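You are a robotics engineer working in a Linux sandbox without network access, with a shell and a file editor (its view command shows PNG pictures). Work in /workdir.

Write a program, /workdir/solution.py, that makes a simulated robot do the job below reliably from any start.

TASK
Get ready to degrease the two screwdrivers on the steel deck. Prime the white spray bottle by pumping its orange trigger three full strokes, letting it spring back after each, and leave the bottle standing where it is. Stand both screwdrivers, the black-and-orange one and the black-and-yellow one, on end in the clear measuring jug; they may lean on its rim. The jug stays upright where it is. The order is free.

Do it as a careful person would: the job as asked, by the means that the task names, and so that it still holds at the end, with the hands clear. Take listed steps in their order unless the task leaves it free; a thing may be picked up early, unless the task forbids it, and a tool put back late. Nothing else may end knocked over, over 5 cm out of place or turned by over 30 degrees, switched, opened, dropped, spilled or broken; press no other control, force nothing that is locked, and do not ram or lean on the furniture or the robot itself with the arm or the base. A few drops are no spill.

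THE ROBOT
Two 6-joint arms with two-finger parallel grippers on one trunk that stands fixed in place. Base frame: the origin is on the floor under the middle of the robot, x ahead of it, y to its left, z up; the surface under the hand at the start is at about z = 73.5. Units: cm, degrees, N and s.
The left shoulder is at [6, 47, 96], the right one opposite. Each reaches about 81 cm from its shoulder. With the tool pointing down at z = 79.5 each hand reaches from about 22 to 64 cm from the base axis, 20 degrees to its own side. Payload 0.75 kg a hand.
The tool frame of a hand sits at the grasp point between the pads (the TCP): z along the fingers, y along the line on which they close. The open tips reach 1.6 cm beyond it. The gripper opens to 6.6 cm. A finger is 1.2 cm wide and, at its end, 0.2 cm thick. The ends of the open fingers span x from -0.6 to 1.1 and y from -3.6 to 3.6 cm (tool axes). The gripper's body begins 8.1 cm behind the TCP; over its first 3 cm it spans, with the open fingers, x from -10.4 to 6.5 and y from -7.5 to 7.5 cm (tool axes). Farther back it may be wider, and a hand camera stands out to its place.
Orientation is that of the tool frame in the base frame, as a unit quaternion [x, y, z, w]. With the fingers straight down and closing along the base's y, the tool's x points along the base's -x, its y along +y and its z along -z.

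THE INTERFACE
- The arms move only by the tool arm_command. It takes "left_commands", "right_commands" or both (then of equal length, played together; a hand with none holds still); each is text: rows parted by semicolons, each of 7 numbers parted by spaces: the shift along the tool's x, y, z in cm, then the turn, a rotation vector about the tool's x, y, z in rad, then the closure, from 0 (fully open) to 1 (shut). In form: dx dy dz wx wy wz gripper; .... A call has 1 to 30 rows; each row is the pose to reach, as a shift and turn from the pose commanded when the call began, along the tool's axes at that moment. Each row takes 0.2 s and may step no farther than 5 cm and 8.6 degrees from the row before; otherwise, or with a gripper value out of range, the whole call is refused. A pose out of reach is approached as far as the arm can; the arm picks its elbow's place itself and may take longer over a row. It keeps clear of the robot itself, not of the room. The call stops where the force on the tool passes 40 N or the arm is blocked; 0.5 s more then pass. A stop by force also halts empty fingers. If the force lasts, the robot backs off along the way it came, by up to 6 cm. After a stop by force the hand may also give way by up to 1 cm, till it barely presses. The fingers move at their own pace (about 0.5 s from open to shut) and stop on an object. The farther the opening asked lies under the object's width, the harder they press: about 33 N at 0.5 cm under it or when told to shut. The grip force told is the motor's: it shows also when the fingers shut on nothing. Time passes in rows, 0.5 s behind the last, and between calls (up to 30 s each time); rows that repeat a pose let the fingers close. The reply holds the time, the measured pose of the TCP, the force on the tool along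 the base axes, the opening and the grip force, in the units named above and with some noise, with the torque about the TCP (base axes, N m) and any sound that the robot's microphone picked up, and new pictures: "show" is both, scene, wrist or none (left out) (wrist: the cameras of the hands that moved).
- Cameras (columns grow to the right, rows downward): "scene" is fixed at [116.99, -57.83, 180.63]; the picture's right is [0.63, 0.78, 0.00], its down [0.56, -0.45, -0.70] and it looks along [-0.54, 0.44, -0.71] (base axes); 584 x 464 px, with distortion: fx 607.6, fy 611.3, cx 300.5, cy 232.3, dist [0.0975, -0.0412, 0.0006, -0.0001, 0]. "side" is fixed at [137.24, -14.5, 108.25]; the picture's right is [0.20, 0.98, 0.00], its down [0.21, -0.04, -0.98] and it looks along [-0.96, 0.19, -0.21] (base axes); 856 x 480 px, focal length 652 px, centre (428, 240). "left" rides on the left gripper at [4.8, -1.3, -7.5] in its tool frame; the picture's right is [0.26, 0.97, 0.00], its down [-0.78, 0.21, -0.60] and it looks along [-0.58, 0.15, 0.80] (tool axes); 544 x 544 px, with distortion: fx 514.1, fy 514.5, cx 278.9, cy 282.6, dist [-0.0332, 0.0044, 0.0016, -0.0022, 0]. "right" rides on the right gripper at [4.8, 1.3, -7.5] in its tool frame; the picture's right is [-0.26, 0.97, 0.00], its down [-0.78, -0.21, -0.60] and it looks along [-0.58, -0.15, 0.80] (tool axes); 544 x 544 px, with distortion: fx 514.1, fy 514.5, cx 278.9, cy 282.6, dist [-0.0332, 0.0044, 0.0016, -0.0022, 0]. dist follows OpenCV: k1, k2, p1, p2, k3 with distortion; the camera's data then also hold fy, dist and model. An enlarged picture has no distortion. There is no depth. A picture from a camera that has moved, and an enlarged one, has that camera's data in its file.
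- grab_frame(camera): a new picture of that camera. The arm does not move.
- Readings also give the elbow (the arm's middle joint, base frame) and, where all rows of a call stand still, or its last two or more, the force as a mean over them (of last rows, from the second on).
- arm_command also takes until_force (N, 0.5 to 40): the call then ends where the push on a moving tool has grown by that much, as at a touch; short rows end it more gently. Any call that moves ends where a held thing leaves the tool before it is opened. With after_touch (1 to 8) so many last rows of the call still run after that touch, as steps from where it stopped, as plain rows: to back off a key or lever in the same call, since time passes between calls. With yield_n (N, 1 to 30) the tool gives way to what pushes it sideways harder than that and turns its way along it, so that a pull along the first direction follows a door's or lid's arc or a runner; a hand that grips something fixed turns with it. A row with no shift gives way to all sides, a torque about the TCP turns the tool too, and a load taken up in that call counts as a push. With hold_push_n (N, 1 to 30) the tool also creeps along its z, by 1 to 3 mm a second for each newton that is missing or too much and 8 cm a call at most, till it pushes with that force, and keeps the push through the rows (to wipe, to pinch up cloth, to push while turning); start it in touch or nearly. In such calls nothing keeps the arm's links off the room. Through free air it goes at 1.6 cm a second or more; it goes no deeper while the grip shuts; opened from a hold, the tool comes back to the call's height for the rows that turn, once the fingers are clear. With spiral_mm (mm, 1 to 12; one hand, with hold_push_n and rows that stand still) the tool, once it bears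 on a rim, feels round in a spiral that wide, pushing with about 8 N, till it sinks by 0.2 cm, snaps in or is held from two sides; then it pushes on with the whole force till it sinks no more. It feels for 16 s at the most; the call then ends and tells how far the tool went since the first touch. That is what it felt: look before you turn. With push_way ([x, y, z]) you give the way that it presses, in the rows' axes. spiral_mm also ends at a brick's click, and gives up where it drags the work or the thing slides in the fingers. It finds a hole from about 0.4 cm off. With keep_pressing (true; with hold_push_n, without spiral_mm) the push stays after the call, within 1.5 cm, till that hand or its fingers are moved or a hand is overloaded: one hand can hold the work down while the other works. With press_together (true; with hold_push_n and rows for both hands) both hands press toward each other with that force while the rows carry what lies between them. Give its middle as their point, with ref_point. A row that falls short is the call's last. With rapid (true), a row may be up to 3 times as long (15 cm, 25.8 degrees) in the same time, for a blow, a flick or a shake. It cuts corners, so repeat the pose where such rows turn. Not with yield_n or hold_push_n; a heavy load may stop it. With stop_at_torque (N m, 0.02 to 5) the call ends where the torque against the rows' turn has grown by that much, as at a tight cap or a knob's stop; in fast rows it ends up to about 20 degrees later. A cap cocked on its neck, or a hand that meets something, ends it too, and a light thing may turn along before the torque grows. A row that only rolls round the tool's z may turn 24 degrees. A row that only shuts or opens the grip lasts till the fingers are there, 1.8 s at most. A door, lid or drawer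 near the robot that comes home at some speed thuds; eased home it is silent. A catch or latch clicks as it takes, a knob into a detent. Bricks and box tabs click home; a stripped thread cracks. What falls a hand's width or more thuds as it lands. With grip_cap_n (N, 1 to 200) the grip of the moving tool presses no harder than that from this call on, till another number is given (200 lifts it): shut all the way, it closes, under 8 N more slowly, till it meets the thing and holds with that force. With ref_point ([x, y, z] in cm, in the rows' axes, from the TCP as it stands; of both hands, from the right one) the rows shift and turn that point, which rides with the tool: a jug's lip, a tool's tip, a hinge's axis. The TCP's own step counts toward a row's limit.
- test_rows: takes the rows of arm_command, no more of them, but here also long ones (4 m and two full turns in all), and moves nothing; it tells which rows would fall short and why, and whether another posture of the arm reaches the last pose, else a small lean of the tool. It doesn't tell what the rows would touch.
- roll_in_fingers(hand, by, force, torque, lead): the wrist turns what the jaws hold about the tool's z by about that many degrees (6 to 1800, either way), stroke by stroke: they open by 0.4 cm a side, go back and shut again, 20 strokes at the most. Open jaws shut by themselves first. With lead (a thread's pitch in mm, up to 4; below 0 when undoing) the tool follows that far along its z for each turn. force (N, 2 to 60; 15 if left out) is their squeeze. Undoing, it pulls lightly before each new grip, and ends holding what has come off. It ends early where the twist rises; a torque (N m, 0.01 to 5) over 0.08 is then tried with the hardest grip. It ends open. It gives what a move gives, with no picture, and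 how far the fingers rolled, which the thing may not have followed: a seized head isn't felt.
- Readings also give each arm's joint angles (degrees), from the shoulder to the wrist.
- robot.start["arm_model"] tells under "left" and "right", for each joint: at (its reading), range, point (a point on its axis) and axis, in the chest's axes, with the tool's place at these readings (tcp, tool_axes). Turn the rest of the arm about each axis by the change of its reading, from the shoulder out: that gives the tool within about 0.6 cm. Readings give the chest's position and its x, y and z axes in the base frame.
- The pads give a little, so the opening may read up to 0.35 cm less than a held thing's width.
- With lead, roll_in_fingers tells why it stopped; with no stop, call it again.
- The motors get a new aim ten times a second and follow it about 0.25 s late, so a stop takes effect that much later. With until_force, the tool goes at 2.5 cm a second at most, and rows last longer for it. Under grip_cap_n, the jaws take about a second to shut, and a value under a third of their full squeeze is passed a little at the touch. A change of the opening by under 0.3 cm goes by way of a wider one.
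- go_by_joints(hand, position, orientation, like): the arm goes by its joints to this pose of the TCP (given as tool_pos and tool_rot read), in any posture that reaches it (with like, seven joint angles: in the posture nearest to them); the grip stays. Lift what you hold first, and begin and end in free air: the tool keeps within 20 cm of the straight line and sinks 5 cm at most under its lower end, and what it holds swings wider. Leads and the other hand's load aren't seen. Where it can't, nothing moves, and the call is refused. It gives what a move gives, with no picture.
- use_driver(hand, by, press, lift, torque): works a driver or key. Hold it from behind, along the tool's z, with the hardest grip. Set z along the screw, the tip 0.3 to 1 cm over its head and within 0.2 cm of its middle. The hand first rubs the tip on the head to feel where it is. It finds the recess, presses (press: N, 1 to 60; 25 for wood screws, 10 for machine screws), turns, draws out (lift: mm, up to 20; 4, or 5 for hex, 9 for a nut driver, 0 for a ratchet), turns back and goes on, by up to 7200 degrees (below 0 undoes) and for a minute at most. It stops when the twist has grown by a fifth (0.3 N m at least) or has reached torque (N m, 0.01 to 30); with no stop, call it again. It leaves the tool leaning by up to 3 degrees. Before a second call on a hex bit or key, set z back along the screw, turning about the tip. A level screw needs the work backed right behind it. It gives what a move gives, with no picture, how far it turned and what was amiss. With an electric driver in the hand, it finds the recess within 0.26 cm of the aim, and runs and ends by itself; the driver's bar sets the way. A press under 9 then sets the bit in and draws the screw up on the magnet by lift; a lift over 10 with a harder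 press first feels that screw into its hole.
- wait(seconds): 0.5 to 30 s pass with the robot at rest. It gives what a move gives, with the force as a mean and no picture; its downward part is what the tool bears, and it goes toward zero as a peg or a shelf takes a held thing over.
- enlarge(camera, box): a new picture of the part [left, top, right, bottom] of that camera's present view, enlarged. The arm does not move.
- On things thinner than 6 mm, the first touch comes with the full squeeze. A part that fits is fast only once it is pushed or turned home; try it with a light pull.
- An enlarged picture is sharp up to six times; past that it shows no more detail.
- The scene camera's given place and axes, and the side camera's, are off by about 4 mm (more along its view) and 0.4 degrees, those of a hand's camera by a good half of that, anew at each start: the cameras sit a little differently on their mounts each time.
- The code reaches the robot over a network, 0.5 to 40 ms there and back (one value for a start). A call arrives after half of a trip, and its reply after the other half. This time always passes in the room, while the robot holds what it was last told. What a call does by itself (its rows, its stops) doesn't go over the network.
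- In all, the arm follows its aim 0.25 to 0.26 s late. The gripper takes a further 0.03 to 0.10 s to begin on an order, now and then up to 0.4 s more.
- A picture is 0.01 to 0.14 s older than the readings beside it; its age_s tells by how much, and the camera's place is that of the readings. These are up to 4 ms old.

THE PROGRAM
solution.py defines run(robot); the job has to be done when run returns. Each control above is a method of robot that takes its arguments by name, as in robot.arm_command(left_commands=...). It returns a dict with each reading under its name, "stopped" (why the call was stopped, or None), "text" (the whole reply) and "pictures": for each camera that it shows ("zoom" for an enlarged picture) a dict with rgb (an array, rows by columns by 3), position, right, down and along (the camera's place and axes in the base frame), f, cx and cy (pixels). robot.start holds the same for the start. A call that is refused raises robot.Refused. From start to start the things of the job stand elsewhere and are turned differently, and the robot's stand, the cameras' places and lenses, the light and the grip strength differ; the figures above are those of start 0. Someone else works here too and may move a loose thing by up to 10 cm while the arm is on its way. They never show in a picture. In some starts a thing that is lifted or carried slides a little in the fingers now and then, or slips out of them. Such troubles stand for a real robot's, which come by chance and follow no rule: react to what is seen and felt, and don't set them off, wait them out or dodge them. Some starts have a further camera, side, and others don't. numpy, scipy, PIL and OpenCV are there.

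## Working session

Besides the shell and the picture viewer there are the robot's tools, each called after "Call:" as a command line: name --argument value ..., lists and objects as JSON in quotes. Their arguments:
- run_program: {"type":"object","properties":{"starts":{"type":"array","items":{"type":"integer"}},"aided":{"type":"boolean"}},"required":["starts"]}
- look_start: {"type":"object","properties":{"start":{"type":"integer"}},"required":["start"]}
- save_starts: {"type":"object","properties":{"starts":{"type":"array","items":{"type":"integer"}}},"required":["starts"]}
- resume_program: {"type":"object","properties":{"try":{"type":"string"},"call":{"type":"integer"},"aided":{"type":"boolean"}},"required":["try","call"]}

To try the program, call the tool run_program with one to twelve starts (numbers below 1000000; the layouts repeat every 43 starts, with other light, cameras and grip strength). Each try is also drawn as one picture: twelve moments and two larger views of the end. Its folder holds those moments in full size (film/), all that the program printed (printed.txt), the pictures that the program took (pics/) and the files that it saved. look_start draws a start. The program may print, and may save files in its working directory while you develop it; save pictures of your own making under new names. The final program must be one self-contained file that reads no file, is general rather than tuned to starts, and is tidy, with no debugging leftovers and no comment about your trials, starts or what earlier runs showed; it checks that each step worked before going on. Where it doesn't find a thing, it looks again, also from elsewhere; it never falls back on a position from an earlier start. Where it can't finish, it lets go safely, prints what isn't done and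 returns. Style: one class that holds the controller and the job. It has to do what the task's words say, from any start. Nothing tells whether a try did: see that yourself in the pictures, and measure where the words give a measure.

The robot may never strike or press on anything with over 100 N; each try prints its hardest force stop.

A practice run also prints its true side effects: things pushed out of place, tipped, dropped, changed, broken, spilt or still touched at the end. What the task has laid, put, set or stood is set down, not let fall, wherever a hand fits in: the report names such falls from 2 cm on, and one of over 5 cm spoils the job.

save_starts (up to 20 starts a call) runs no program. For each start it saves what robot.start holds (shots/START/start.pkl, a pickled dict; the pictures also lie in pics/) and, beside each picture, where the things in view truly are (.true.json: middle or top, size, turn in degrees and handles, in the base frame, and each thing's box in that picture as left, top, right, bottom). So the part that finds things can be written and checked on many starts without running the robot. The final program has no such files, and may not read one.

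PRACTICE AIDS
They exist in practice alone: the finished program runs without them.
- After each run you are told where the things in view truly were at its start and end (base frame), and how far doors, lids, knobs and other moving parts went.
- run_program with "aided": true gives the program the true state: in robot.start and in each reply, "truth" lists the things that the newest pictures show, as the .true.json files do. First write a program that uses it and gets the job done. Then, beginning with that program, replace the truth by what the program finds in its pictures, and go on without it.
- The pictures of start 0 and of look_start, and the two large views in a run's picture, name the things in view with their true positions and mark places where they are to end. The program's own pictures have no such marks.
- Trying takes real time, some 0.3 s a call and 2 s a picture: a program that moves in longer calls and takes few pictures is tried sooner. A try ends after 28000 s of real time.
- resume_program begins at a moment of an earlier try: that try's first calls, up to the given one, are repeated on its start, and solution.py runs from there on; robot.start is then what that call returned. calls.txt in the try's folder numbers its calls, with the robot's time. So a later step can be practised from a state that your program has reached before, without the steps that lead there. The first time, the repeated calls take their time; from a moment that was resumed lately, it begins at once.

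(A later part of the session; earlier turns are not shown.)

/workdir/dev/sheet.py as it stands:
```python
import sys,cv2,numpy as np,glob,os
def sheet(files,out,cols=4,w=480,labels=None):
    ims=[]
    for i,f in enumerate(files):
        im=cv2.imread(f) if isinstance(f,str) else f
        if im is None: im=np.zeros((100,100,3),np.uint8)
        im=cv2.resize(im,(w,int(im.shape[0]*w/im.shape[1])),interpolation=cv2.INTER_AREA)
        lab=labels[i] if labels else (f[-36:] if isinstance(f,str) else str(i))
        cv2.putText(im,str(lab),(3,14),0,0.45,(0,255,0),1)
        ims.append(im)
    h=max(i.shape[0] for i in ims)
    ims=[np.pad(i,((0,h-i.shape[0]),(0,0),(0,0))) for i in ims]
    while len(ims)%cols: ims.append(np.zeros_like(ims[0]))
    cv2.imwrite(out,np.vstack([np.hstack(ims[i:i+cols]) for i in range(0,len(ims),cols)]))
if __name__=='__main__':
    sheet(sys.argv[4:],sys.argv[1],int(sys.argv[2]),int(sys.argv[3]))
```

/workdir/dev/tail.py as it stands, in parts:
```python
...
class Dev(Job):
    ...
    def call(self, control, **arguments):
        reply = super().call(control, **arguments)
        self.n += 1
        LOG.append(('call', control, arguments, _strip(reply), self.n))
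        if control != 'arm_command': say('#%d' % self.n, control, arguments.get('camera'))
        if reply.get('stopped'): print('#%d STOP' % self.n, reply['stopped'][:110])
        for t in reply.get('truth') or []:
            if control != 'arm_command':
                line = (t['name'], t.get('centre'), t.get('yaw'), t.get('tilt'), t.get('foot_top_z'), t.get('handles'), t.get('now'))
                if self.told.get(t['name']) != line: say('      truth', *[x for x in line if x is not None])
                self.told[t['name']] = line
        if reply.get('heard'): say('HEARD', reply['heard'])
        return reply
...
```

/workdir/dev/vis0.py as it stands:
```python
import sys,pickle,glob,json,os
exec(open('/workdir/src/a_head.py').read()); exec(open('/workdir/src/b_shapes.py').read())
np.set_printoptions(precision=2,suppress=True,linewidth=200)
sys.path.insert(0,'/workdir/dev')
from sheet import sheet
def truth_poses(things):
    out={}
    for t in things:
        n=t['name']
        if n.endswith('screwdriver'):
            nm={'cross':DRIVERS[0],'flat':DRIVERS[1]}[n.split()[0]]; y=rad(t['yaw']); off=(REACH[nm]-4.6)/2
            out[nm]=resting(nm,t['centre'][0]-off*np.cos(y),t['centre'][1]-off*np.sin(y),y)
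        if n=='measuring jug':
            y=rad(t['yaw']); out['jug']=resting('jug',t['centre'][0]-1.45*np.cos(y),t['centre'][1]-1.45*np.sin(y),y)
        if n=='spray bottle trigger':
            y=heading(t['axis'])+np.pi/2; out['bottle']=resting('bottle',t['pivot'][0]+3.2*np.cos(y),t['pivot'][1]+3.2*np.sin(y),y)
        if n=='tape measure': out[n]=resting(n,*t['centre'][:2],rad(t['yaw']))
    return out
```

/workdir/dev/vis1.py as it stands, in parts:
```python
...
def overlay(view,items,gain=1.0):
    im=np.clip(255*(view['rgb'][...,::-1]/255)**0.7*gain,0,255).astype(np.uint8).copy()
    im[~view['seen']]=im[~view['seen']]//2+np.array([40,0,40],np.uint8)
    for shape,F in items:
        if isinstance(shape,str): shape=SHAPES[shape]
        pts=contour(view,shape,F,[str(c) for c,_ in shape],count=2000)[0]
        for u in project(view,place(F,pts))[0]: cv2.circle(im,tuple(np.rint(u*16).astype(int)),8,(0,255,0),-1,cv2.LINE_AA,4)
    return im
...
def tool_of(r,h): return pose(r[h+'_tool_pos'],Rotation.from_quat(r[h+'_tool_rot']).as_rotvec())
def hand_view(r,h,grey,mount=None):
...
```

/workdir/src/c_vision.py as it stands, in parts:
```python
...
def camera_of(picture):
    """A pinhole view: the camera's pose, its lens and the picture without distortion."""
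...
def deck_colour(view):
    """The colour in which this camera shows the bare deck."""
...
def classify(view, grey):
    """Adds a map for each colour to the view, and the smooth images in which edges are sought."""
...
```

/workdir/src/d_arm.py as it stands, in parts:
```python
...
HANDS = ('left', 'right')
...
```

```bash
cd /workdir && cat > dev/tr.sh <<'E'
#!/bin/bash
# tr.sh rundir from to
awk -v a=$2 -v b=$3 '/^#[0-9]+/{n=substr($1,2)+0} n>=a&&n<=b' /workdir/runs/$1/trace.txt | grep -v -E "^#[0-9]+ enlarge" | cut -c1-${4:-190}
E
chmod +x dev/tr.sh
cat > dev/logs.py <<'E'
import sys,pickle,glob,json,os
for f in sorted(glob.glob('/workdir/src/*.py')): exec(open(f).read())
np.set_printoptions(precision=2,suppress=True,linewidth=200)
sys.path.insert(0,'/workdir/dev')
from sheet import sheet
exec(open('/workdir/dev/vis0.py').read().split('from sheet import sheet')[1])
exec(open('/workdir/dev/vis1.py').read().split('\n',1)[1])
def load_run(n):
    d='/workdir/runs/'+n; L=pickle.load(open(d+'/log.pkl','rb')); calls={}; state={}
    for e in L:
        if e[0]=='call':
            r=e[3]
            for p in r['pictures'].values(): p['rgb']=cv2.imdecode(np.frombuffer(p['png'],np.uint8),1)[...,::-1]
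            state={**state,**r}; calls[e[4]]=dict(state,control=e[1],args=e[2],pictures=r['pictures'],fits=[],own=r)
            last=e[4]
        else: calls[last]['fits'].append(e)
    greys={c:deck_colour(camera_of(p)) for c,p in calls[0]['pictures'].items()}
    return calls,greys
def view_of(calls,greys,n,mount=None):
    c=calls[n]; cam=c['args']['camera']
    if cam in HANDS and c['control']=='grab_frame':
        F=[f[3] for f in c['fits'] if f[3] is not None]
        if F and mount is None: mount=-tool_of(c,cam)[:3,:3].T@(F[0][:3,3]-np.array(c['pictures'][cam]['position']))
        return hand_view(c,cam,greys[cam],mount)
    return classify(camera_of(list(c['pictures'].values())[0]),greys[cam])
E
cat > dev/show.py <<'E'
exec(open('/workdir/dev/logs.py').read())
ims=[];lab=[];cache={}
for a in sys.argv[3:]:
    r,ns=a.split(':')
    C,G=load_run(r)
    for n in map(int,ns.split(',')):
        v=view_of(C,G,n); F=[f for f in C[n]['fits'] if f[0]!='error' and f[2] and f[2]['score']>0.25]
        ims.append(overlay(v,[(f[1],f[2]['pose']) for f in F])); lab.append(r[3:]+' #%d '%n+' '.join('%s %.2f'%(f[1][:3],f[2]['score']) for f in F))
sheet(ims,'/workdir/v/s1.png',int(sys.argv[1]),int(sys.argv[2]),lab)
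E
dev/tr.sh 011_start5 58 86; dev/tr.sh 011_start5 132 136; python dev/show.py 3 430 011_start5:66,85,134,136,152 011_start16:213
```

```text
    sight tape measure score 0.75 shown 1.00 [ 35.15 -38.45  73.5 ] yaw 89 [ 0.89 -0.01  0.25] 
#58 pick orange right m 29.5 way 1 tilt 0 roll 0 g -1.8 o 6.6
#59 t75 r 15 [ 54.81 -29.    88.24] miss [ 0.05 -0.01  0.71] o 6.61 0.0 F [-17.3, -7.9, 0.5]
#60 grab_frame scene
      truth block battery [79.7, -38.3, 74.4] 90.0 0 [73.5, 75.2]
      truth block battery [82.0, -31.4, 74.4] 84.0 0 [73.5, 75.2]
      truth block battery [82.3, -28.6, 74.4] 85.0 0 [73.5, 75.2]
      truth block battery [82.5, -25.8, 74.4] 84.0 0 [73.5, 75.2]
      truth block battery [79.8, -41.1, 74.4] 90.0 0 [73.5, 75.2]
      truth block battery [82.9, -23.0, 74.4] 84.0 0 [73.5, 75.2]
      truth block battery [79.8, -43.9, 74.4] 90.0 0 [73.5, 75.2]
      truth block battery [79.7, -46.7, 74.4] 90.0 0 [73.5, 75.2]
      truth block battery [82.4, -8.6, 74.4] 94.0 0 [73.5, 75.2]
      truth block battery [82.2, -5.8, 74.4] 93.0 0 [73.5, 75.2]
      truth block battery [82.2, -3.0, 74.4] 93.0 0 [73.5, 75.2]
    sight bottle score 0.87 shown 1.00 [51.43 14.22 73.5 ] yaw 89 [-0.07  0.22 -0.19] 
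      truth block battery [79.7, -38.3, 74.4] 90.0 0 [73.5, 75.2]
      truth block battery [82.0, -31.4, 74.4] 84.0 0 [73.5, 75.2]
      truth block battery [82.3, -28.6, 74.4] 85.0 0 [73.5, 75.2]
      truth block battery [82.5, -25.8, 74.4] 84.0 0 [73.5, 75.2]
      truth block battery [79.8, -41.1, 74.4] 90.0 0 [73.5, 75.2]
      truth block battery [82.9, -23.0, 74.4] 84.0 0 [73.5, 75.2]
      truth block battery [79.8, -43.9, 74.4] 90.0 0 [73.5, 75.2]
      truth block battery [79.7, -46.7, 74.4] 90.0 0 [73.5, 75.2]
      truth block battery [82.4, -8.6, 74.4] 94.0 0 [73.5, 75.2]
      truth block battery [82.2, -5.8, 74.4] 93.0 0 [73.5, 75.2]
      truth block battery [82.2, -3.0, 74.4] 93.0 0 [73.5, 75.2]
    sight bottle score 0.90 shown 1.00 [51.79 14.16 73.5 ] yaw 85 [-0.67  0.19  0.2 ] 
    sight jug score 0.90 shown 1.00 [53.66 -9.58 73.5 ] yaw 0 [ 0.16 -0.08  0.  ] 
      truth block battery [79.7, -38.3, 74.4] 90.0 0 [73.5, 75.2]
      truth block battery [82.0, -31.4, 74.4] 84.0 0 [73.5, 75.2]
      truth block battery [82.3, -28.6, 74.4] 85.0 0 [73.5, 75.2]
      truth block battery [82.5, -25.8, 74.4] 84.0 0 [73.5, 75.2]
      truth block battery [79.8, -41.1, 74.4] 90.0 0 [73.5, 75.2]
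      truth block battery [82.9, -23.0, 74.4] 84.0 0 [73.5, 75.2]
      truth block battery [79.8, -43.9, 74.4] 90.0 0 [73.5, 75.2]
      truth block battery [79.7, -46.7, 74.4] 90.0 0 [73.5, 75.2]
      truth block battery [82.4, -8.6, 74.4] 94.0 0 [73.5, 75.2]
      truth block battery [82.2, -5.8, 74.4] 93.0 0 [73.5, 75.2]
      truth block battery [82.2, -3.0, 74.4] 93.0 0 [73.5, 75.2]
    sight jug score 0.83 shown 1.00 [53.77 -9.48 73.5 ] yaw 0 [ 0.03 -0.07  0.  ] 
    sight orange screwdriver score 0.84 shown 1.00 [ 57.37 -28.48  75.02] yaw -168 [0.72 0.08 0.  ] 
      truth block battery [79.7, -38.3, 74.4] 90.0 0 [73.5, 75.2]
      truth block battery [82.0, -31.4, 74.4] 84.0 0 [73.5, 75.2]
      truth block battery [82.3, -28.6, 74.4] 85.0 0 [73.5, 75.2]
      truth block battery [82.5, -25.8, 74.4] 84.0 0 [73.5, 75.2]
      truth block battery [79.8, -41.1, 74.4] 90.0 0 [73.5, 75.2]
      truth block battery [82.9, -23.0, 74.4] 84.0 0 [73.5, 75.2]
      truth block battery [79.8, -43.9, 74.4] 90.0 0 [73.5, 75.2]
      truth block battery [79.7, -46.7, 74.4] 90.0 0 [73.5, 75.2]
      truth block battery [82.4, -8.6, 74.4] 94.0 0 [73.5, 75.2]
      truth block battery [82.2, -5.8, 74.4] 93.0 0 [73.5, 75.2]
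      truth block battery [82.2, -3.0, 74.4] 93.0 0 [73.5, 75.2]
    sight orange screwdriver score 0.87 shown 1.00 [ 57.47 -28.43  75.02] yaw -168 [0.38 0.12 0.  ] 
    sight yellow screwdriver score 0.83 shown 1.00 [36.94  1.16 75.02] yaw -115 [-0.6   0.37  0.13] 
      truth block battery [79.7, -38.3, 74.4] 90.0 0 [73.5, 75.2]
      truth block battery [82.0, -31.4, 74.4] 84.0 0 [73.5, 75.2]
      truth block battery [82.3, -28.6, 74.4] 85.0 0 [73.5, 75.2]
      truth block battery [82.5, -25.8, 74.4] 84.0 0 [73.5, 75.2]
      truth block battery [79.8, -41.1, 74.4] 90.0 0 [73.5, 75.2]
      truth block battery [82.9, -23.0, 74.4] 84.0 0 [73.5, 75.2]
      truth block battery [79.8, -43.9, 74.4] 90.0 0 [73.5, 75.2]
      truth block battery [79.7, -46.7, 74.4] 90.0 0 [73.5, 75.2]
      truth block battery [82.4, -8.6, 74.4] 94.0 0 [73.5, 75.2]
      truth block battery [82.2, -5.8, 74.4] 93.0 0 [73.5, 75.2]
      truth block battery [82.2, -3.0, 74.4] 93.0 0 [73.5, 75.2]
    sight yellow screwdriver score 0.81 shown 1.00 [37.01  1.21 75.02] yaw -115 [-1.    0.33  0.09] 
    sight tape measure score 0.55 shown 1.00 [ 38.78 -39.5   73.5 ] yaw 18 [-0.1  -1.   -0.08] 
      truth block battery [79.7, -38.3, 74.4] 90.0 0 [73.5, 75.2]
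      truth block battery [82.0, -31.4, 74.4] 84.0 0 [73.5, 75.2]
      truth block battery [82.3, -28.6, 74.4] 85.0 0 [73.5, 75.2]
      truth block battery [82.5, -25.8, 74.4] 84.0 0 [73.5, 75.2]
      truth block battery [79.8, -41.1, 74.4] 90.0 0 [73.5, 75.2]
      truth block battery [82.9, -23.0, 74.4] 84.0 0 [73.5, 75.2]
      truth block battery [79.8, -43.9, 74.4] 90.0 0 [73.5, 75.2]
      truth block battery [79.7, -46.7, 74.4] 90.0 0 [73.5, 75.2]
      truth block battery [82.4, -8.6, 74.4] 94.0 0 [73.5, 75.2]
      truth block battery [82.2, -5.8, 74.4] 93.0 0 [73.5, 75.2]
      truth block battery [82.2, -3.0, 74.4] 93.0 0 [73.5, 75.2]
    sight tape measure score 0.54 shown 1.00 [ 38.99 -39.48  73.5 ] yaw 18 [ 0.19 -1.17  0.06] 
#66 grab_frame right
      truth block battery [79.7, -38.3, 74.4] 90.0 0 [73.5, 75.2]
      truth block battery [82.0, -31.4, 74.4] 84.0 0 [73.5, 75.2]
      truth block battery [82.3, -28.6, 74.4] 85.0 0 [73.5, 75.2]
      truth block battery [82.5, -25.8, 74.4] 84.0 0 [73.5, 75.2]
      truth block battery [82.9, -23.0, 74.4] 84.0 0 [73.5, 75.2]
      truth block battery [79.8, -43.9, 74.4] 90.0 0 [73.5, 75.2]
      truth block battery [79.7, -46.7, 74.4] 90.0 0 [73.5, 75.2]
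      truth block battery [82.4, -8.6, 74.4] 94.0 0 [73.5, 75.2]
      truth block battery [82.2, -5.8, 74.4] 93.0 0 [73.5, 75.2]
      truth block battery [82.2, -3.0, 74.4] 93.0 0 [73.5, 75.2]
      truth block battery [82.1, -0.2, 74.4] 93.0 0 [73.5, 75.2]
    sight orange screwdriver score 0.88 shown 0.50 [ 57.28 -26.72  74.73] yaw -177 [-0.22 -0.2  -0.27] 
Trouble: things near the orange screwdriver are not where they were.
  (at #66 in stand)
STEP recover ['left']
STEP recover ['right']
#67 t81 r 15 [ 26.98 -45.02 105.77] miss [-0.02 -0.02 -0.23] o 6.61 0.0 F [11.6, 1.2, 5.1]
STEP stand ['orange screwdriver']
#68 grab_frame scene
    sight bottle score 0.86 shown 1.00 [51.46 14.22 73.5 ] yaw 89 [-0.04  0.22 -0.19] 
    sight bottle score 0.91 shown 1.00 [51.79 14.16 73.5 ] yaw 85 [-0.56  0.12  0.19] 
    sight jug score 0.89 shown 1.00 [53.66 -9.56 73.5 ] yaw -0 [ 0.16 -0.06 -0.  ] 
    sight jug score 0.83 shown 1.00 [53.77 -9.48 73.5 ] yaw 0 [ 0.2  -0.12  0.  ] 
    sight orange screwdriver score 0.88 shown 1.00 [ 57.35 -28.5   75.02] yaw -169 [0.38 1.03 0.09] 
    sight orange screwdriver score 0.90 shown 1.00 [ 57.45 -28.45  75.02] yaw -169 [0.13 1.08 0.09] 
    sight yellow screwdriver score 0.82 shown 1.00 [36.95  1.15 75.02] yaw -114 [-0.53  0.43  0.16] 
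    sight yellow screwdriver score 0.81 shown 1.00 [37.01  1.21 75.02] yaw -115 [-0.88  0.29  0.14] 
    sight tape measure score 0.74 shown 1.00 [ 35.16 -38.46  73.5 ] yaw 93 [ 0.66  0.04 -0.08] 
    sight tape measure score 0.74 shown 1.00 [ 35.15 -38.45  73.5 ] yaw 89 [0.09 0.11 0.25] 
#74 t84 r 4 [ 27.01 -45.   105.9 ] miss [ 0.01  0.   -0.1 ] o 6.61 0.1 F [0.9, -1.2, -6.5]
#75 grab_frame right
    sight tape measure score 0.85 shown 1.00 [ 35.92 -35.32  73.78] yaw 82 [ 0.69 -0.43  0.22] 
#76 t87 r 10 [ 26.93 -24.06 106.42] miss [-0.07 -0.06  0.42] o 6.61 0.1 F [-6.9, -9.4, -7.2]
#77 grab_frame right
    sight jug score 0.45 shown 0.58 [59.49 -9.74 72.07] yaw 0 [-0.96 -0.32  0.  ] 
    sight orange screwdriver score 0.84 shown 1.00 [ 54.23 -29.29  73.67] yaw -176 [ 2.39 -0.23 -0.04] 
    sight tape measure score 0.81 shown 1.00 [ 31.31 -36.64  73.14] yaw 81 [ 1.45 -0.57 -0.15] 
#77 searched ['orange', 'jug'] missing set()
#77 pick orange right m 30.7 way -1 tilt 0 roll 0 g -1.8 o 6.6
#78 t98 r 29 [ 63.65 -30.56  88.63] miss [0.11 0.02 0.75] o 6.61 0.0 F [-24.9, -6.3, -0.3]
#79 grab_frame scene
      truth block battery [79.7, -38.3, 74.4] 90.0 0 [73.5, 75.2]
      truth block battery [82.0, -31.4, 74.4] 84.0 0 [73.5, 75.2]
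      truth block battery [82.3, -28.6, 74.4] 85.0 0 [73.5, 75.2]
      truth block battery [82.5, -25.8, 74.4] 84.0 0 [73.5, 75.2]
      truth block battery [79.8, -41.1, 74.4] 90.0 0 [73.5, 75.2]
      truth block battery [82.9, -23.0, 74.4] 84.0 0 [73.5, 75.2]
      truth block battery [79.8, -43.9, 74.4] 90.0 0 [73.5, 75.2]
      truth block battery [79.7, -46.7, 74.4] 90.0 0 [73.5, 75.2]
      truth block battery [82.4, -8.6, 74.4] 94.0 0 [73.5, 75.2]
      truth block battery [82.2, -5.8, 74.4] 93.0 0 [73.5, 75.2]
      truth block battery [82.2, -3.0, 74.4] 93.0 0 [73.5, 75.2]
    sight bottle score 0.86 shown 1.00 [51.54 14.17 73.5 ] yaw 89 [ 0.04  0.17 -0.2 ] 
      truth block battery [79.7, -38.3, 74.4] 90.0 0 [73.5, 75.2]
      truth block battery [82.0, -31.4, 74.4] 84.0 0 [73.5, 75.2]
      truth block battery [82.3, -28.6, 74.4] 85.0 0 [73.5, 75.2]
      truth block battery [82.5, -25.8, 74.4] 84.0 0 [73.5, 75.2]
      truth block battery [79.8, -41.1, 74.4] 90.0 0 [73.5, 75.2]
      truth block battery [82.9, -23.0, 74.4] 84.0 0 [73.5, 75.2]
      truth block battery [79.8, -43.9, 74.4] 90.0 0 [73.5, 75.2]
      truth block battery [79.7, -46.7, 74.4] 90.0 0 [73.5, 75.2]
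      truth block battery [82.4, -8.6, 74.4] 94.0 0 [73.5, 75.2]
      truth block battery [82.2, -5.8, 74.4] 93.0 0 [73.5, 75.2]
      truth block battery [82.2, -3.0, 74.4] 93.0 0 [73.5, 75.2]
    sight bottle score 0.90 shown 1.00 [51.79 14.16 73.5 ] yaw 85 [-0.44  0.11  0.17] 
    sight jug score 0.88 shown 1.00 [53.65 -9.57 73.5 ] yaw 0 [ 0.15 -0.07  0.  ] 
      truth block battery [79.7, -38.3, 74.4] 90.0 0 [73.5, 75.2]
      truth block battery [82.0, -31.4, 74.4] 84.0 0 [73.5, 75.2]
      truth block battery [82.3, -28.6, 74.4] 85.0 0 [73.5, 75.2]
      truth block battery [82.5, -25.8, 74.4] 84.0 0 [73.5, 75.2]
      truth block battery [79.8, -41.1, 74.4] 90.0 0 [73.5, 75.2]
      truth block battery [82.9, -23.0, 74.4] 84.0 0 [73.5, 75.2]
      truth block battery [79.8, -43.9, 74.4] 90.0 0 [73.5, 75.2]
      truth block battery [79.7, -46.7, 74.4] 90.0 0 [73.5, 75.2]
      truth block battery [82.4, -8.6, 74.4] 94.0 0 [73.5, 75.2]
      truth block battery [82.2, -5.8, 74.4] 93.0 0 [73.5, 75.2]
      truth block battery [82.2, -3.0, 74.4] 93.0 0 [73.5, 75.2]
    sight jug score 0.83 shown 1.00 [53.76 -9.47 73.5 ] yaw 0 [ 0.21 -0.11  0.  ] 
    sight orange screwdriver score 0.71 shown 1.00 [ 57.32 -28.47  75.02] yaw -170 [ 0.64  0.42 -0.01] 
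      truth block battery [79.7, -38.3, 74.4] 90.0 0 [73.5, 75.2]
      truth block battery [82.0, -31.4, 74.4] 84.0 0 [73.5, 75.2]
      truth block battery [82.3, -28.6, 74.4] 85.0 0 [73.5, 75.2]
      truth block battery [82.5, -25.8, 74.4] 84.0 0 [73.5, 75.2]
      truth block battery [79.8, -41.1, 74.4] 90.0 0 [73.5, 75.2]
      truth block battery [82.9, -23.0, 74.4] 84.0 0 [73.5, 75.2]
      truth block battery [79.8, -43.9, 74.4] 90.0 0 [73.5, 75.2]
      truth block battery [79.7, -46.7, 74.4] 90.0 0 [73.5, 75.2]
      truth block battery [82.4, -8.6, 74.4] 94.0 0 [73.5, 75.2]
      truth block battery [82.2, -5.8, 74.4] 93.0 0 [73.5, 75.2]
      truth block battery [82.2, -3.0, 74.4] 93.0 0 [73.5, 75.2]
    sight orange screwdriver score 0.68 shown 1.00 [ 57.41 -28.44  75.02] yaw -169 [ 0.54  0.51 -0.01] 
    sight yellow screwdriver score 0.83 shown 1.00 [36.94  1.15 75.02] yaw -115 [-0.53  0.43  0.16] 
      truth block battery [79.7, -38.3, 74.4] 90.0 0 [73.5, 75.2]
      truth block battery [82.0, -31.4, 74.4] 84.0 0 [73.5, 75.2]
      truth block battery [82.3, -28.6, 74.4] 85.0 0 [73.5, 75.2]
      truth block battery [82.5, -25.8, 74.4] 84.0 0 [73.5, 75.2]
      truth block battery [79.8, -41.1, 74.4] 90.0 0 [73.5, 75.2]
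      truth block battery [82.9, -23.0, 74.4] 84.0 0 [73.5, 75.2]
      truth block battery [79.8, -43.9, 74.4] 90.0 0 [73.5, 75.2]
      truth block battery [79.7, -46.7, 74.4] 90.0 0 [73.5, 75.2]
      truth block battery [82.4, -8.6, 74.4] 94.0 0 [73.5, 75.2]
      truth block battery [82.2, -5.8, 74.4] 93.0 0 [73.5, 75.2]
      truth block battery [82.2, -3.0, 74.4] 93.0 0 [73.5, 75.2]
    sight yellow screwdriver score 0.80 shown 1.00 [37.01  1.21 75.02] yaw -115 [-0.92  0.17  0.09] 
    sight tape measure score 0.40 shown 1.00 [ 36.56 -38.36  73.5 ] yaw 55 [ 0.48 -2.14  0.04] 
      truth block battery [79.7, -38.3, 74.4] 90.0 0 [73.5, 75.2]
      truth block battery [82.0, -31.4, 74.4] 84.0 0 [73.5, 75.2]
      truth block battery [82.3, -28.6, 74.4] 85.0 0 [73.5, 75.2]
      truth block battery [82.5, -25.8, 74.4] 84.0 0 [73.5, 75.2]
      truth block battery [79.8, -41.1, 74.4] 90.0 0 [73.5, 75.2]
      truth block battery [82.9, -23.0, 74.4] 84.0 0 [73.5, 75.2]
      truth block battery [79.8, -43.9, 74.4] 90.0 0 [73.5, 75.2]
      truth block battery [79.7, -46.7, 74.4] 90.0 0 [73.5, 75.2]
      truth block battery [82.4, -8.6, 74.4] 94.0 0 [73.5, 75.2]
      truth block battery [82.2, -5.8, 74.4] 93.0 0 [73.5, 75.2]
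      truth block battery [82.2, -3.0, 74.4] 93.0 0 [73.5, 75.2]
    sight tape measure score 0.41 shown 1.00 [ 34.23 -38.82  73.5 ] yaw 148 [ 0.17 -0.26  0.15] 
#85 grab_frame right
      truth block battery [82.3, -28.6, 74.4] 85.0 0 [73.5, 75.2]
      truth block battery [82.5, -25.8, 74.4] 84.0 0 [73.5, 75.2]
      truth block battery [82.9, -23.0, 74.4] 84.0 0 [73.5, 75.2]
      truth block battery [82.4, -8.6, 74.4] 94.0 0 [73.5, 75.2]
      truth block battery [82.2, -5.8, 74.4] 93.0 0 [73.5, 75.2]
      truth block battery [82.2, -3.0, 74.4] 93.0 0 [73.5, 75.2]
      truth block battery [82.1, -0.2, 74.4] 93.0 0 [73.5, 75.2]
      truth block battery [106.5, -29.6, 74.4] 90.0 0 [73.5, 75.2]
    sight orange screwdriver score 0.90 shown 1.00 [ 57.23 -25.48  75.26] yaw -175 [0.98 0.27 0.  ] 
Trouble: things near the orange screwdriver are not where they were.
  (at #85 in stand)
STEP recover ['left']
STEP recover ['right']
#86 t107 r 29 [ 26.96 -44.95 105.99] miss [-0.04  0.05 -0.01] o 6.61 0.1 F [10.8, 0.3, 6.2]
STEP stand ['orange screwdriver']
      truth block battery [82.7, 14.0, 74.4] 114.0 0 [73.5, 75.2]
      truth block battery [82.1, -0.2, 74.4] 93.0 0 [73.5, 75.2]
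      truth block battery [82.2, -3.0, 74.4] 93.0 0 [73.5, 75.2]
      truth block battery [83.9, 11.5, 74.4] 115.0 0 [73.5, 75.2]
    sight yellow screwdriver score 0.82 shown 1.00 [37.02  1.21 75.02] yaw -115 [ 1.06 -0.44 -0.43] 
    sight tape measure score 0.72 shown 1.00 [ 35.21 -38.44  73.5 ] yaw 96 [ 0.36  0.06 -0.16] 
      truth block battery [82.7, 14.0, 74.4] 114.0 0 [73.5, 75.2]
      truth block battery [82.1, -0.2, 74.4] 93.0 0 [73.5, 75.2]
      truth block battery [82.2, -3.0, 74.4] 93.0 0 [73.5, 75.2]
      truth block battery [83.9, 11.5, 74.4] 115.0 0 [73.5, 75.2]
    sight tape measure score 0.75 shown 1.00 [ 35.15 -38.45  73.5 ] yaw 89 [0.51 0.1  0.16] 
#134 grab_frame left
      truth block battery [82.7, 14.0, 74.4] 114.0 0 [73.5, 75.2]
      truth block battery [82.1, -0.2, 74.4] 93.0 0 [73.5, 75.2]
      truth block battery [82.2, -3.0, 74.4] 93.0 0 [73.5, 75.2]
      truth block battery [83.9, 11.5, 74.4] 115.0 0 [73.5, 75.2]
    sight yellow screwdriver score 0.92 shown 1.00 [36.78  1.91 75.52] yaw -118 [ 0.81  1.76 -0.02] 
#135 t161 l 7 [38.93  5.62 80.89] miss [ 0.24 -0.03 -0.04] o 6.58 0.2 F [-11.9, 13.0, 2.8]
#136 grab_frame left
      truth flat screwdriver [38.5, -7.3, 74.7] -120.0 108 [71.7, 77.7] [[41.5, -2.1, 75.2]]
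      truth block battery [82.1, -0.2, 74.4] 93.0 0 [73.5, 75.2]
      truth block battery [82.2, -3.0, 74.4] 93.0 0 [73.5, 75.2]
      truth block battery [82.7, 14.0, 74.4] 114.0 0 [73.5, 75.2]
    track yellow screwdriver score 0.01 shown 1.00 [36.67  1.97 75.49] yaw -118 [-0.11  0.06 -0.03] [ 0.04 -0.01 -0.13]
Trouble: the yellow screwdriver was lost from sight.
  (at #136 in stand)
STEP recover ['left']
```

View /workdir/v/s1.png

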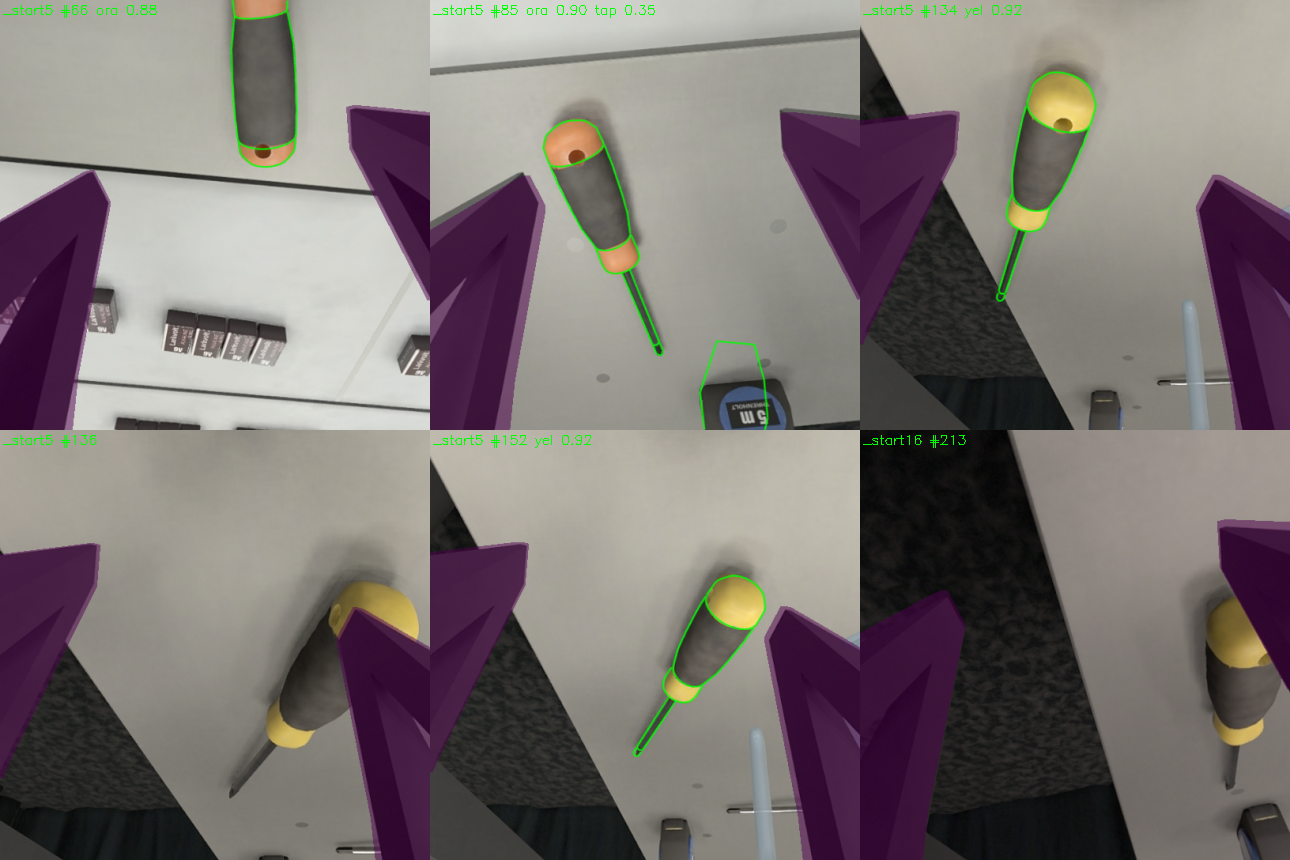

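```bash
cd /workdir && sed -i "s/if control != 'arm_command':\n                line/X/" dev/tail.py && python - <<'E'
p='/workdir/dev/tail.py'; s=open(p).read()
s=s.replace("            if control != 'arm_command':\n                line","            if control != 'arm_command' and 'battery' not in t['name']:\n                line")
open(p,'w').write(s)
E
sed -i 's/grep -v -E "^#\[0-9\]+ enlarge"/grep -v -E "^#[0-9]+ enlarge|battery|${SKIP:-zzz}"/' dev/tr.sh
SKIP="sight (bottle|jug|tape|yellow)" dev/tr.sh 011_start16 71 146 150;  SKIP="sight (bottle|tape|yellow)|^#.* [lr] " dev/tr.sh 011_start16 147 184 150
```

```text
#71 grab_frame right
    sight orange screwdriver score 0.86 shown 1.00 [ 49.14 -42.98  74.39] yaw -46 [ 0.4  -0.3   0.04] 
#72 t88 r 8 [ 46.88 -40.18  80.77] miss [0.22 0.09 0.6 ] o 6.59 0.0 F [-11.3, -1.1, 4.7]
#73 grab_frame right
    track orange screwdriver score 0.83 shown 1.00 [ 49.52 -42.95  74.75] yaw -46 [0.37 0.02 0.38] [-0.24 -0.01 -0.1 ]
#74 t91 r 10 [ 48.36 -41.56  75.97] miss [0.16 0.   0.23] o 6.59 0.1 F [-11.3, -1.4, 6.2]
#76 STOP stopped in row 11 (right hand): the held thing left the tool; the commanded pose is now the measured one
#76 t95 r 12 [ 48.72 -41.39  83.71] miss [ 0.23  0.18 -0.24] o 0.0 20.8 F [3.1, 1.4, 6.3]
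Trouble: the right arm was stopped: stopped in row 11 (right hand): the held thing left the tool; the commanded pose is now the measured one.
  (at #76 in stand)
STEP recover ['left']
STEP recover ['right']
STEP check_grip ['right']
Trouble: the orange screwdriver is not in the fingers.
  (at #76 in check_grip)
#78 t100 r 13 [ 26.82 -45.04 105.43] miss [-0.18 -0.04 -0.57] o 2.19 0.0 F [11.1, 2.0, 3.2]
STEP stand ['orange screwdriver']
#80 grab_frame scene
      truth cross screwdriver [52.7, -47.6, 75.0] -44.0 65 [72.4, 77.6] [[48.7, -43.7, 75.2]]
    sight orange screwdriver score 0.79 shown 1.00 [ 47.84 -43.39  75.02] yaw -42 [ 0.5   0.07 -0.03] 
    sight orange screwdriver score 0.89 shown 1.00 [ 47.95 -43.4   75.02] yaw -41 [ 0.67  0.12 -0.02] 
#85 pick orange right m 32.1 way -1 tilt 27 roll -8 g -2.6 o 6.6
#86 t111 r 13 [ 40.49 -34.94  85.18] miss [-0.06 -0.22 -0.32] o 6.59 0.1 F [-8.8, -6.7, 3.7]
#87 grab_frame scene
    sight orange screwdriver score 0.81 shown 1.00 [ 47.83 -43.37  75.02] yaw -42 [ 0.5   0.08 -0.03] 
    sight orange screwdriver score 0.89 shown 1.00 [ 47.95 -43.4   75.02] yaw -41 [ 0.68  0.11 -0.02] 
#93 grab_frame right
    sight orange screwdriver score 0.80 shown 1.00 [ 47.83 -44.99  74.17] yaw -44 [-0.07 -0.51  0.04] 
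#94 t115 r 8 [ 44.73 -40.87  79.64] miss [ 0.02 -0.19 -0.35] o 6.59 0.1 F [-9.1, -1.7, 5.9]
#95 grab_frame right
    track orange screwdriver score 0.78 shown 1.00 [ 48.02 -44.41  74.77] yaw -44 [0.19 0.57 0.62] [ 0.77 -0.98 -0.23]
#96 t118 r 9 [ 46.55 -42.71  76.43] miss [ 0.11 -0.14  0.02] o 6.59 0.0 F [-9.8, -1.9, 6.2]
#98 STOP stopped in row 13 (right hand): the held thing left the tool; the commanded pose is now the measured one
#98 t122 r 12 [ 46.69 -42.78  84.16] miss [ 0.03 -0.01 -0.36] o 0.0 20.3 F [2.0, 0.8, 1.0]
Trouble: the right arm was stopped: stopped in row 13 (right hand): the held thing left the tool; the commanded pose is now the measured one.
  (at #98 in stand)
STEP recover ['left']
STEP recover ['right']
STEP check_grip ['right']
Trouble: the orange screwdriver is not in the fingers.
  (at #98 in check_grip)
#100 t127 r 12 [ 26.83 -44.99 105.59] miss [-0.17  0.01 -0.41] o 2.2 0.1 F [11.1, 2.0, 3.1]
STEP stand ['orange screwdriver']
#102 grab_frame scene
      truth cross screwdriver [56.4, -44.9, 74.8] -56.0 79 [72.2, 77.3] [[53.2, -40.3, 75.1]]
    sight orange screwdriver score 0.80 shown 1.00 [ 52.63 -39.93  75.02] yaw -57 [0.12 0.1  0.05] 
    sight orange screwdriver score 0.80 shown 1.00 [ 52.67 -39.99  75.02] yaw -59 [ 0.49 -0.57 -0.04] 
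#107 pick orange right m 32.6 way -1 tilt 15 roll 0 g -2.0 o 6.6
#108 t138 r 13 [ 48.33 -32.61  87.04] miss [-0.03  0.08  0.3 ] o 6.56 0.0 F [-12.1, -7.9, 2.0]
#109 grab_frame scene
    sight orange screwdriver score 0.81 shown 1.00 [ 52.62 -39.95  75.02] yaw -57 [ 0.28 -0.05  0.03] 
    sight orange screwdriver score 0.81 shown 1.00 [ 52.68 -39.99  75.02] yaw -59 [-0.2  -0.93  0.01] 
#115 grab_frame right
    sight orange screwdriver score 0.79 shown 1.00 [ 52.79 -41.56  73.22] yaw -62 [ 0.21 -0.93  0.04] 
#116 t142 r 9 [ 51.07 -38.01  79.2 ] miss [0.07 0.08 0.35] o 6.56 0.2 F [-10.7, -2.9, 5.6]
#117 grab_frame right
    track orange screwdriver score 0.73 shown 1.00 [ 52.75 -40.69  74.84] yaw -62 [-0.06  0.88  1.41] [ 2.37  0.92 -0.17]
#118 t145 r 8 [ 51.9  -38.95  75.98] miss [0.05 0.06 0.15] o 6.56 0.0 F [-10.8, -2.1, 5.4]
#120 t150 r 13 [ 52.   -39.01  83.96] miss [-0.09 -0.07  0.03] o 2.88 27.2 F [0.3, 0.6, -10.8]
#121 grab_frame right
      truth cross screwdriver [56.4, -45.1, 82.9] -56.0 80 [80.4, 85.4] [[53.2, -40.4, 83.2]]
    match orange screwdriver score 0.73 shown 1.00 [ 52.91 -40.73  83.05] yaw -63 [-0.12  0.01 -0.17] [0.16 0.13 0.75]
    load [-1.78 -0.01  1.2 ] change [ 0.07 -0.01  0.19] [ 0.04  0.13 -0.77]
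#122 grab_frame scene
      truth cross screwdriver [56.4, -45.1, 82.9] -56.0 80 [80.5, 85.4] [[53.2, -40.4, 83.3]]
#128 t160 r 38 [ 57.5  -20.35 108.68] miss [-0.15  0.36 -0.25] o 2.88 26.8 F [-11.8, -12.2, -3.8]
#129 grab_frame right
      truth cross screwdriver [56.9, -19.5, 101.7] -177.0 85 [91.2, 112.1] [[57.6, -19.5, 107.3]]
      truth jug 119.0
    match orange screwdriver score 0.77 shown 1.00 [ 57.72 -20.59 106.61] yaw 151 [ 0.01  0.08 -0.07] [-0.31  4.38 -0.63]
    load [-1.67  0.09  1.26] change [-0.09  0.1  -0.09] [0.08 4.38 0.69]
#130 grab_frame scene
      truth cross screwdriver [56.9, -19.5, 101.7] -177.0 85 [91.3, 112.1] [[57.6, -19.4, 107.3]]
      truth cross screwdriver [56.9, -19.5, 101.7] -176.0 85 [91.3, 112.1] [[57.6, -19.4, 107.3]]
#135 grab_frame right
    match orange screwdriver score 0.77 shown 1.00 [ 57.75 -20.57 106.6 ] yaw 151 [-0.01 -0.03  0.01] [ 0.08  0.06 -0.07]
    load [-1.68  0.06  1.27] change [ 0.01 -0.03 -0.01] [-0.1   0.06  0.04]
    sight_rim jug score 0.83 shown 0.91 [ 55.71 -19.19  73.28] yaw -0 [-0.58  2.24 -0.22] [-0.33 -0.07 -0.03]
    error [-0.57 -0.8  -0.22] handle-jug [ 2.07 -1.57 33.3 ]
#136 t163 r 4 [ 56.72 -21.22 108.7 ] miss [-0.38  0.07  0.01] o 2.88 26.9 F [18.6, 16.9, 0.9]
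#137 t166 r 10 [ 57.1  -21.52  96.9 ] miss [-0.01 -0.17 -0.29] o 2.88 27.3 F [-0.7, 2.3, 4.5]
#138 grab_frame right
      truth cross screwdriver [56.2, -20.3, 89.8] 170.0 85 [79.4, 100.2] [[57.3, -20.4, 95.3]]
    match orange screwdriver score 0.78 shown 1.00 [ 57.23 -21.68  94.77] yaw 149 [-0.01  0.01  0.03] [-0.01 -0.08  0.01]
    load [-1.7   0.07  1.3 ] change [ 0.02  0.01 -0.02] [ 0.01 -0.08 -0.  ]
    sight_rim jug score 0.18 shown 0.52 [ 59.17 -19.35  73.26] yaw -0 [ 0.46 -0.16 -0.02] [0.03 0.09 0.  ]
      truth cross screwdriver [56.2, -20.3, 89.8] 170.0 85 [79.3, 100.2] [[57.3, -20.4, 95.3]]
    seek orange screwdriver score 0.90 shown 1.00 [ 56.83 -19.9   95.12] yaw 153 [0.6  1.11 0.15] [-1.56 -0.75  0.54]
    error [ 0.16 -1.31 -0.3 ] handle-jug [ 0.54 -1.5  21.62]
#140 t169 r 10 [ 58.59 -23.53  91.57] miss [-0.01 -0.12 -0.21] o 2.88 27.2 F [-6.4, -4.8, 3.6]
#141 t171 r 4 [ 58.43 -23.24  90.94] miss [-0.17  0.17 -0.14] o 2.88 27.0 F [-10.2, -7.9, 2.6]
#142 t172 r 4 [ 58.74 -23.45  90.86] miss [ 0.14 -0.04  0.48] o 2.88 26.9 F [2.5, 2.6, 6.7]
#143 t173 r 1 [ 58.75 -23.47  90.86] miss [ 0.01 -0.02 -0.  ] o 2.88 27.3 F [-1.6, -1.5, 3.1]
    touched at 0.07960495123502653
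#144 grab_frame scene
      truth cross screwdriver [57.4, -21.5, 83.7] 153.0 88 [73.4, 94.0] [[58.8, -22.2, 89.1]]
#146 t178 r 14 [ 53.65 -20.75  97.84] miss [-0.14  0.07  0.01] o 5.18 0.0 F [3.7, 1.4, -8.3]
#149 grab_frame scene
      truth cross screwdriver [57.7, -21.8, 83.6] 152.0 88 [73.3, 93.9] [[59.4, -22.6, 88.9]]
    sight jug score 0.79 shown 1.00 [ 56.05 -18.36  73.5 ] yaw 0 [ 0.05 -0.11  0.  ] 
    sight jug score 0.80 shown 1.00 [ 56.28 -18.41  73.5 ] yaw -0 [-0.51  0.2  -0.  ] 
    sight_standing orange screwdriver score 0.00 shown 1.00 [ 52.26 -16.95  88.43] yaw -13 [0. 0. 0.] [0. 0. 0.]
#157 grab_frame right
#159 grab_frame right
    sight jug score 0.68 shown 1.00 [ 54.33 -18.7   72.64] yaw 0 [ 1.96 -0.68 -0.  ] 
    sight orange screwdriver score 0.47 shown 1.00 [ 71.11 -21.94  74.72] yaw 174 [-0.52 -0.76 -0.06] 
#161 grab_frame right
    sight jug score 0.43 shown 1.00 [ 53.2  -15.25  73.29] yaw -0 [ 0.24 -1.33 -0.  ] 
    sight orange screwdriver score 0.57 shown 0.57 [ 70.7  -27.74  74.92] yaw 156 [-0.25 -0.28 -0.1 ] 
#163 grab_frame right
    sight jug score 0.65 shown 1.00 [ 55.51 -17.65  74.25] yaw 0 [ 0.94 -2.07 -0.  ] 
#165 grab_frame right
#168 grab_frame left
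#170 grab_frame left
#172 grab_frame left
#172 searched ['orange'] missing {'orange screwdriver'}
Trouble: the orange screwdriver was not found.
  (at #172 in stand)
STEP recover ['left']
STEP recover ['right']
STEP stand ['orange screwdriver']
#174 grab_frame scene
    sight jug score 0.79 shown 1.00 [ 56.06 -18.4   73.5 ] yaw 0 [ 0.06 -0.15  0.  ] 
    sight jug score 0.80 shown 1.00 [ 56.26 -18.45  73.5 ] yaw -0 [-0.55 -0.05 -0.  ] 
    sight_standing orange screwdriver score 0.00 shown 1.00 [ 52.26 -16.95  88.43] yaw -13 [0. 0. 0.] [0. 0. 0.]
#182 grab_frame right
#184 grab_frame right
    sight jug score 0.72 shown 1.00 [ 54.3  -18.66  72.68] yaw 0 [ 1.94 -0.75 -0.  ] 
    sight orange screwdriver score 0.47 shown 1.00 [ 70.62 -21.98  75.25] yaw 174 [-0.46  0.21 -0.04] 
    sight_standing orange screwdriver score 0.67 shown 1.00 [ 56.91 -23.22  88.43] yaw 136 [ 1.05 -0.52 -0.24] [-0.34  1.67  0.33]
#184 searched ['orange', 'jug'] missing set()
STEP park ['left']
STEP park ['right']
```

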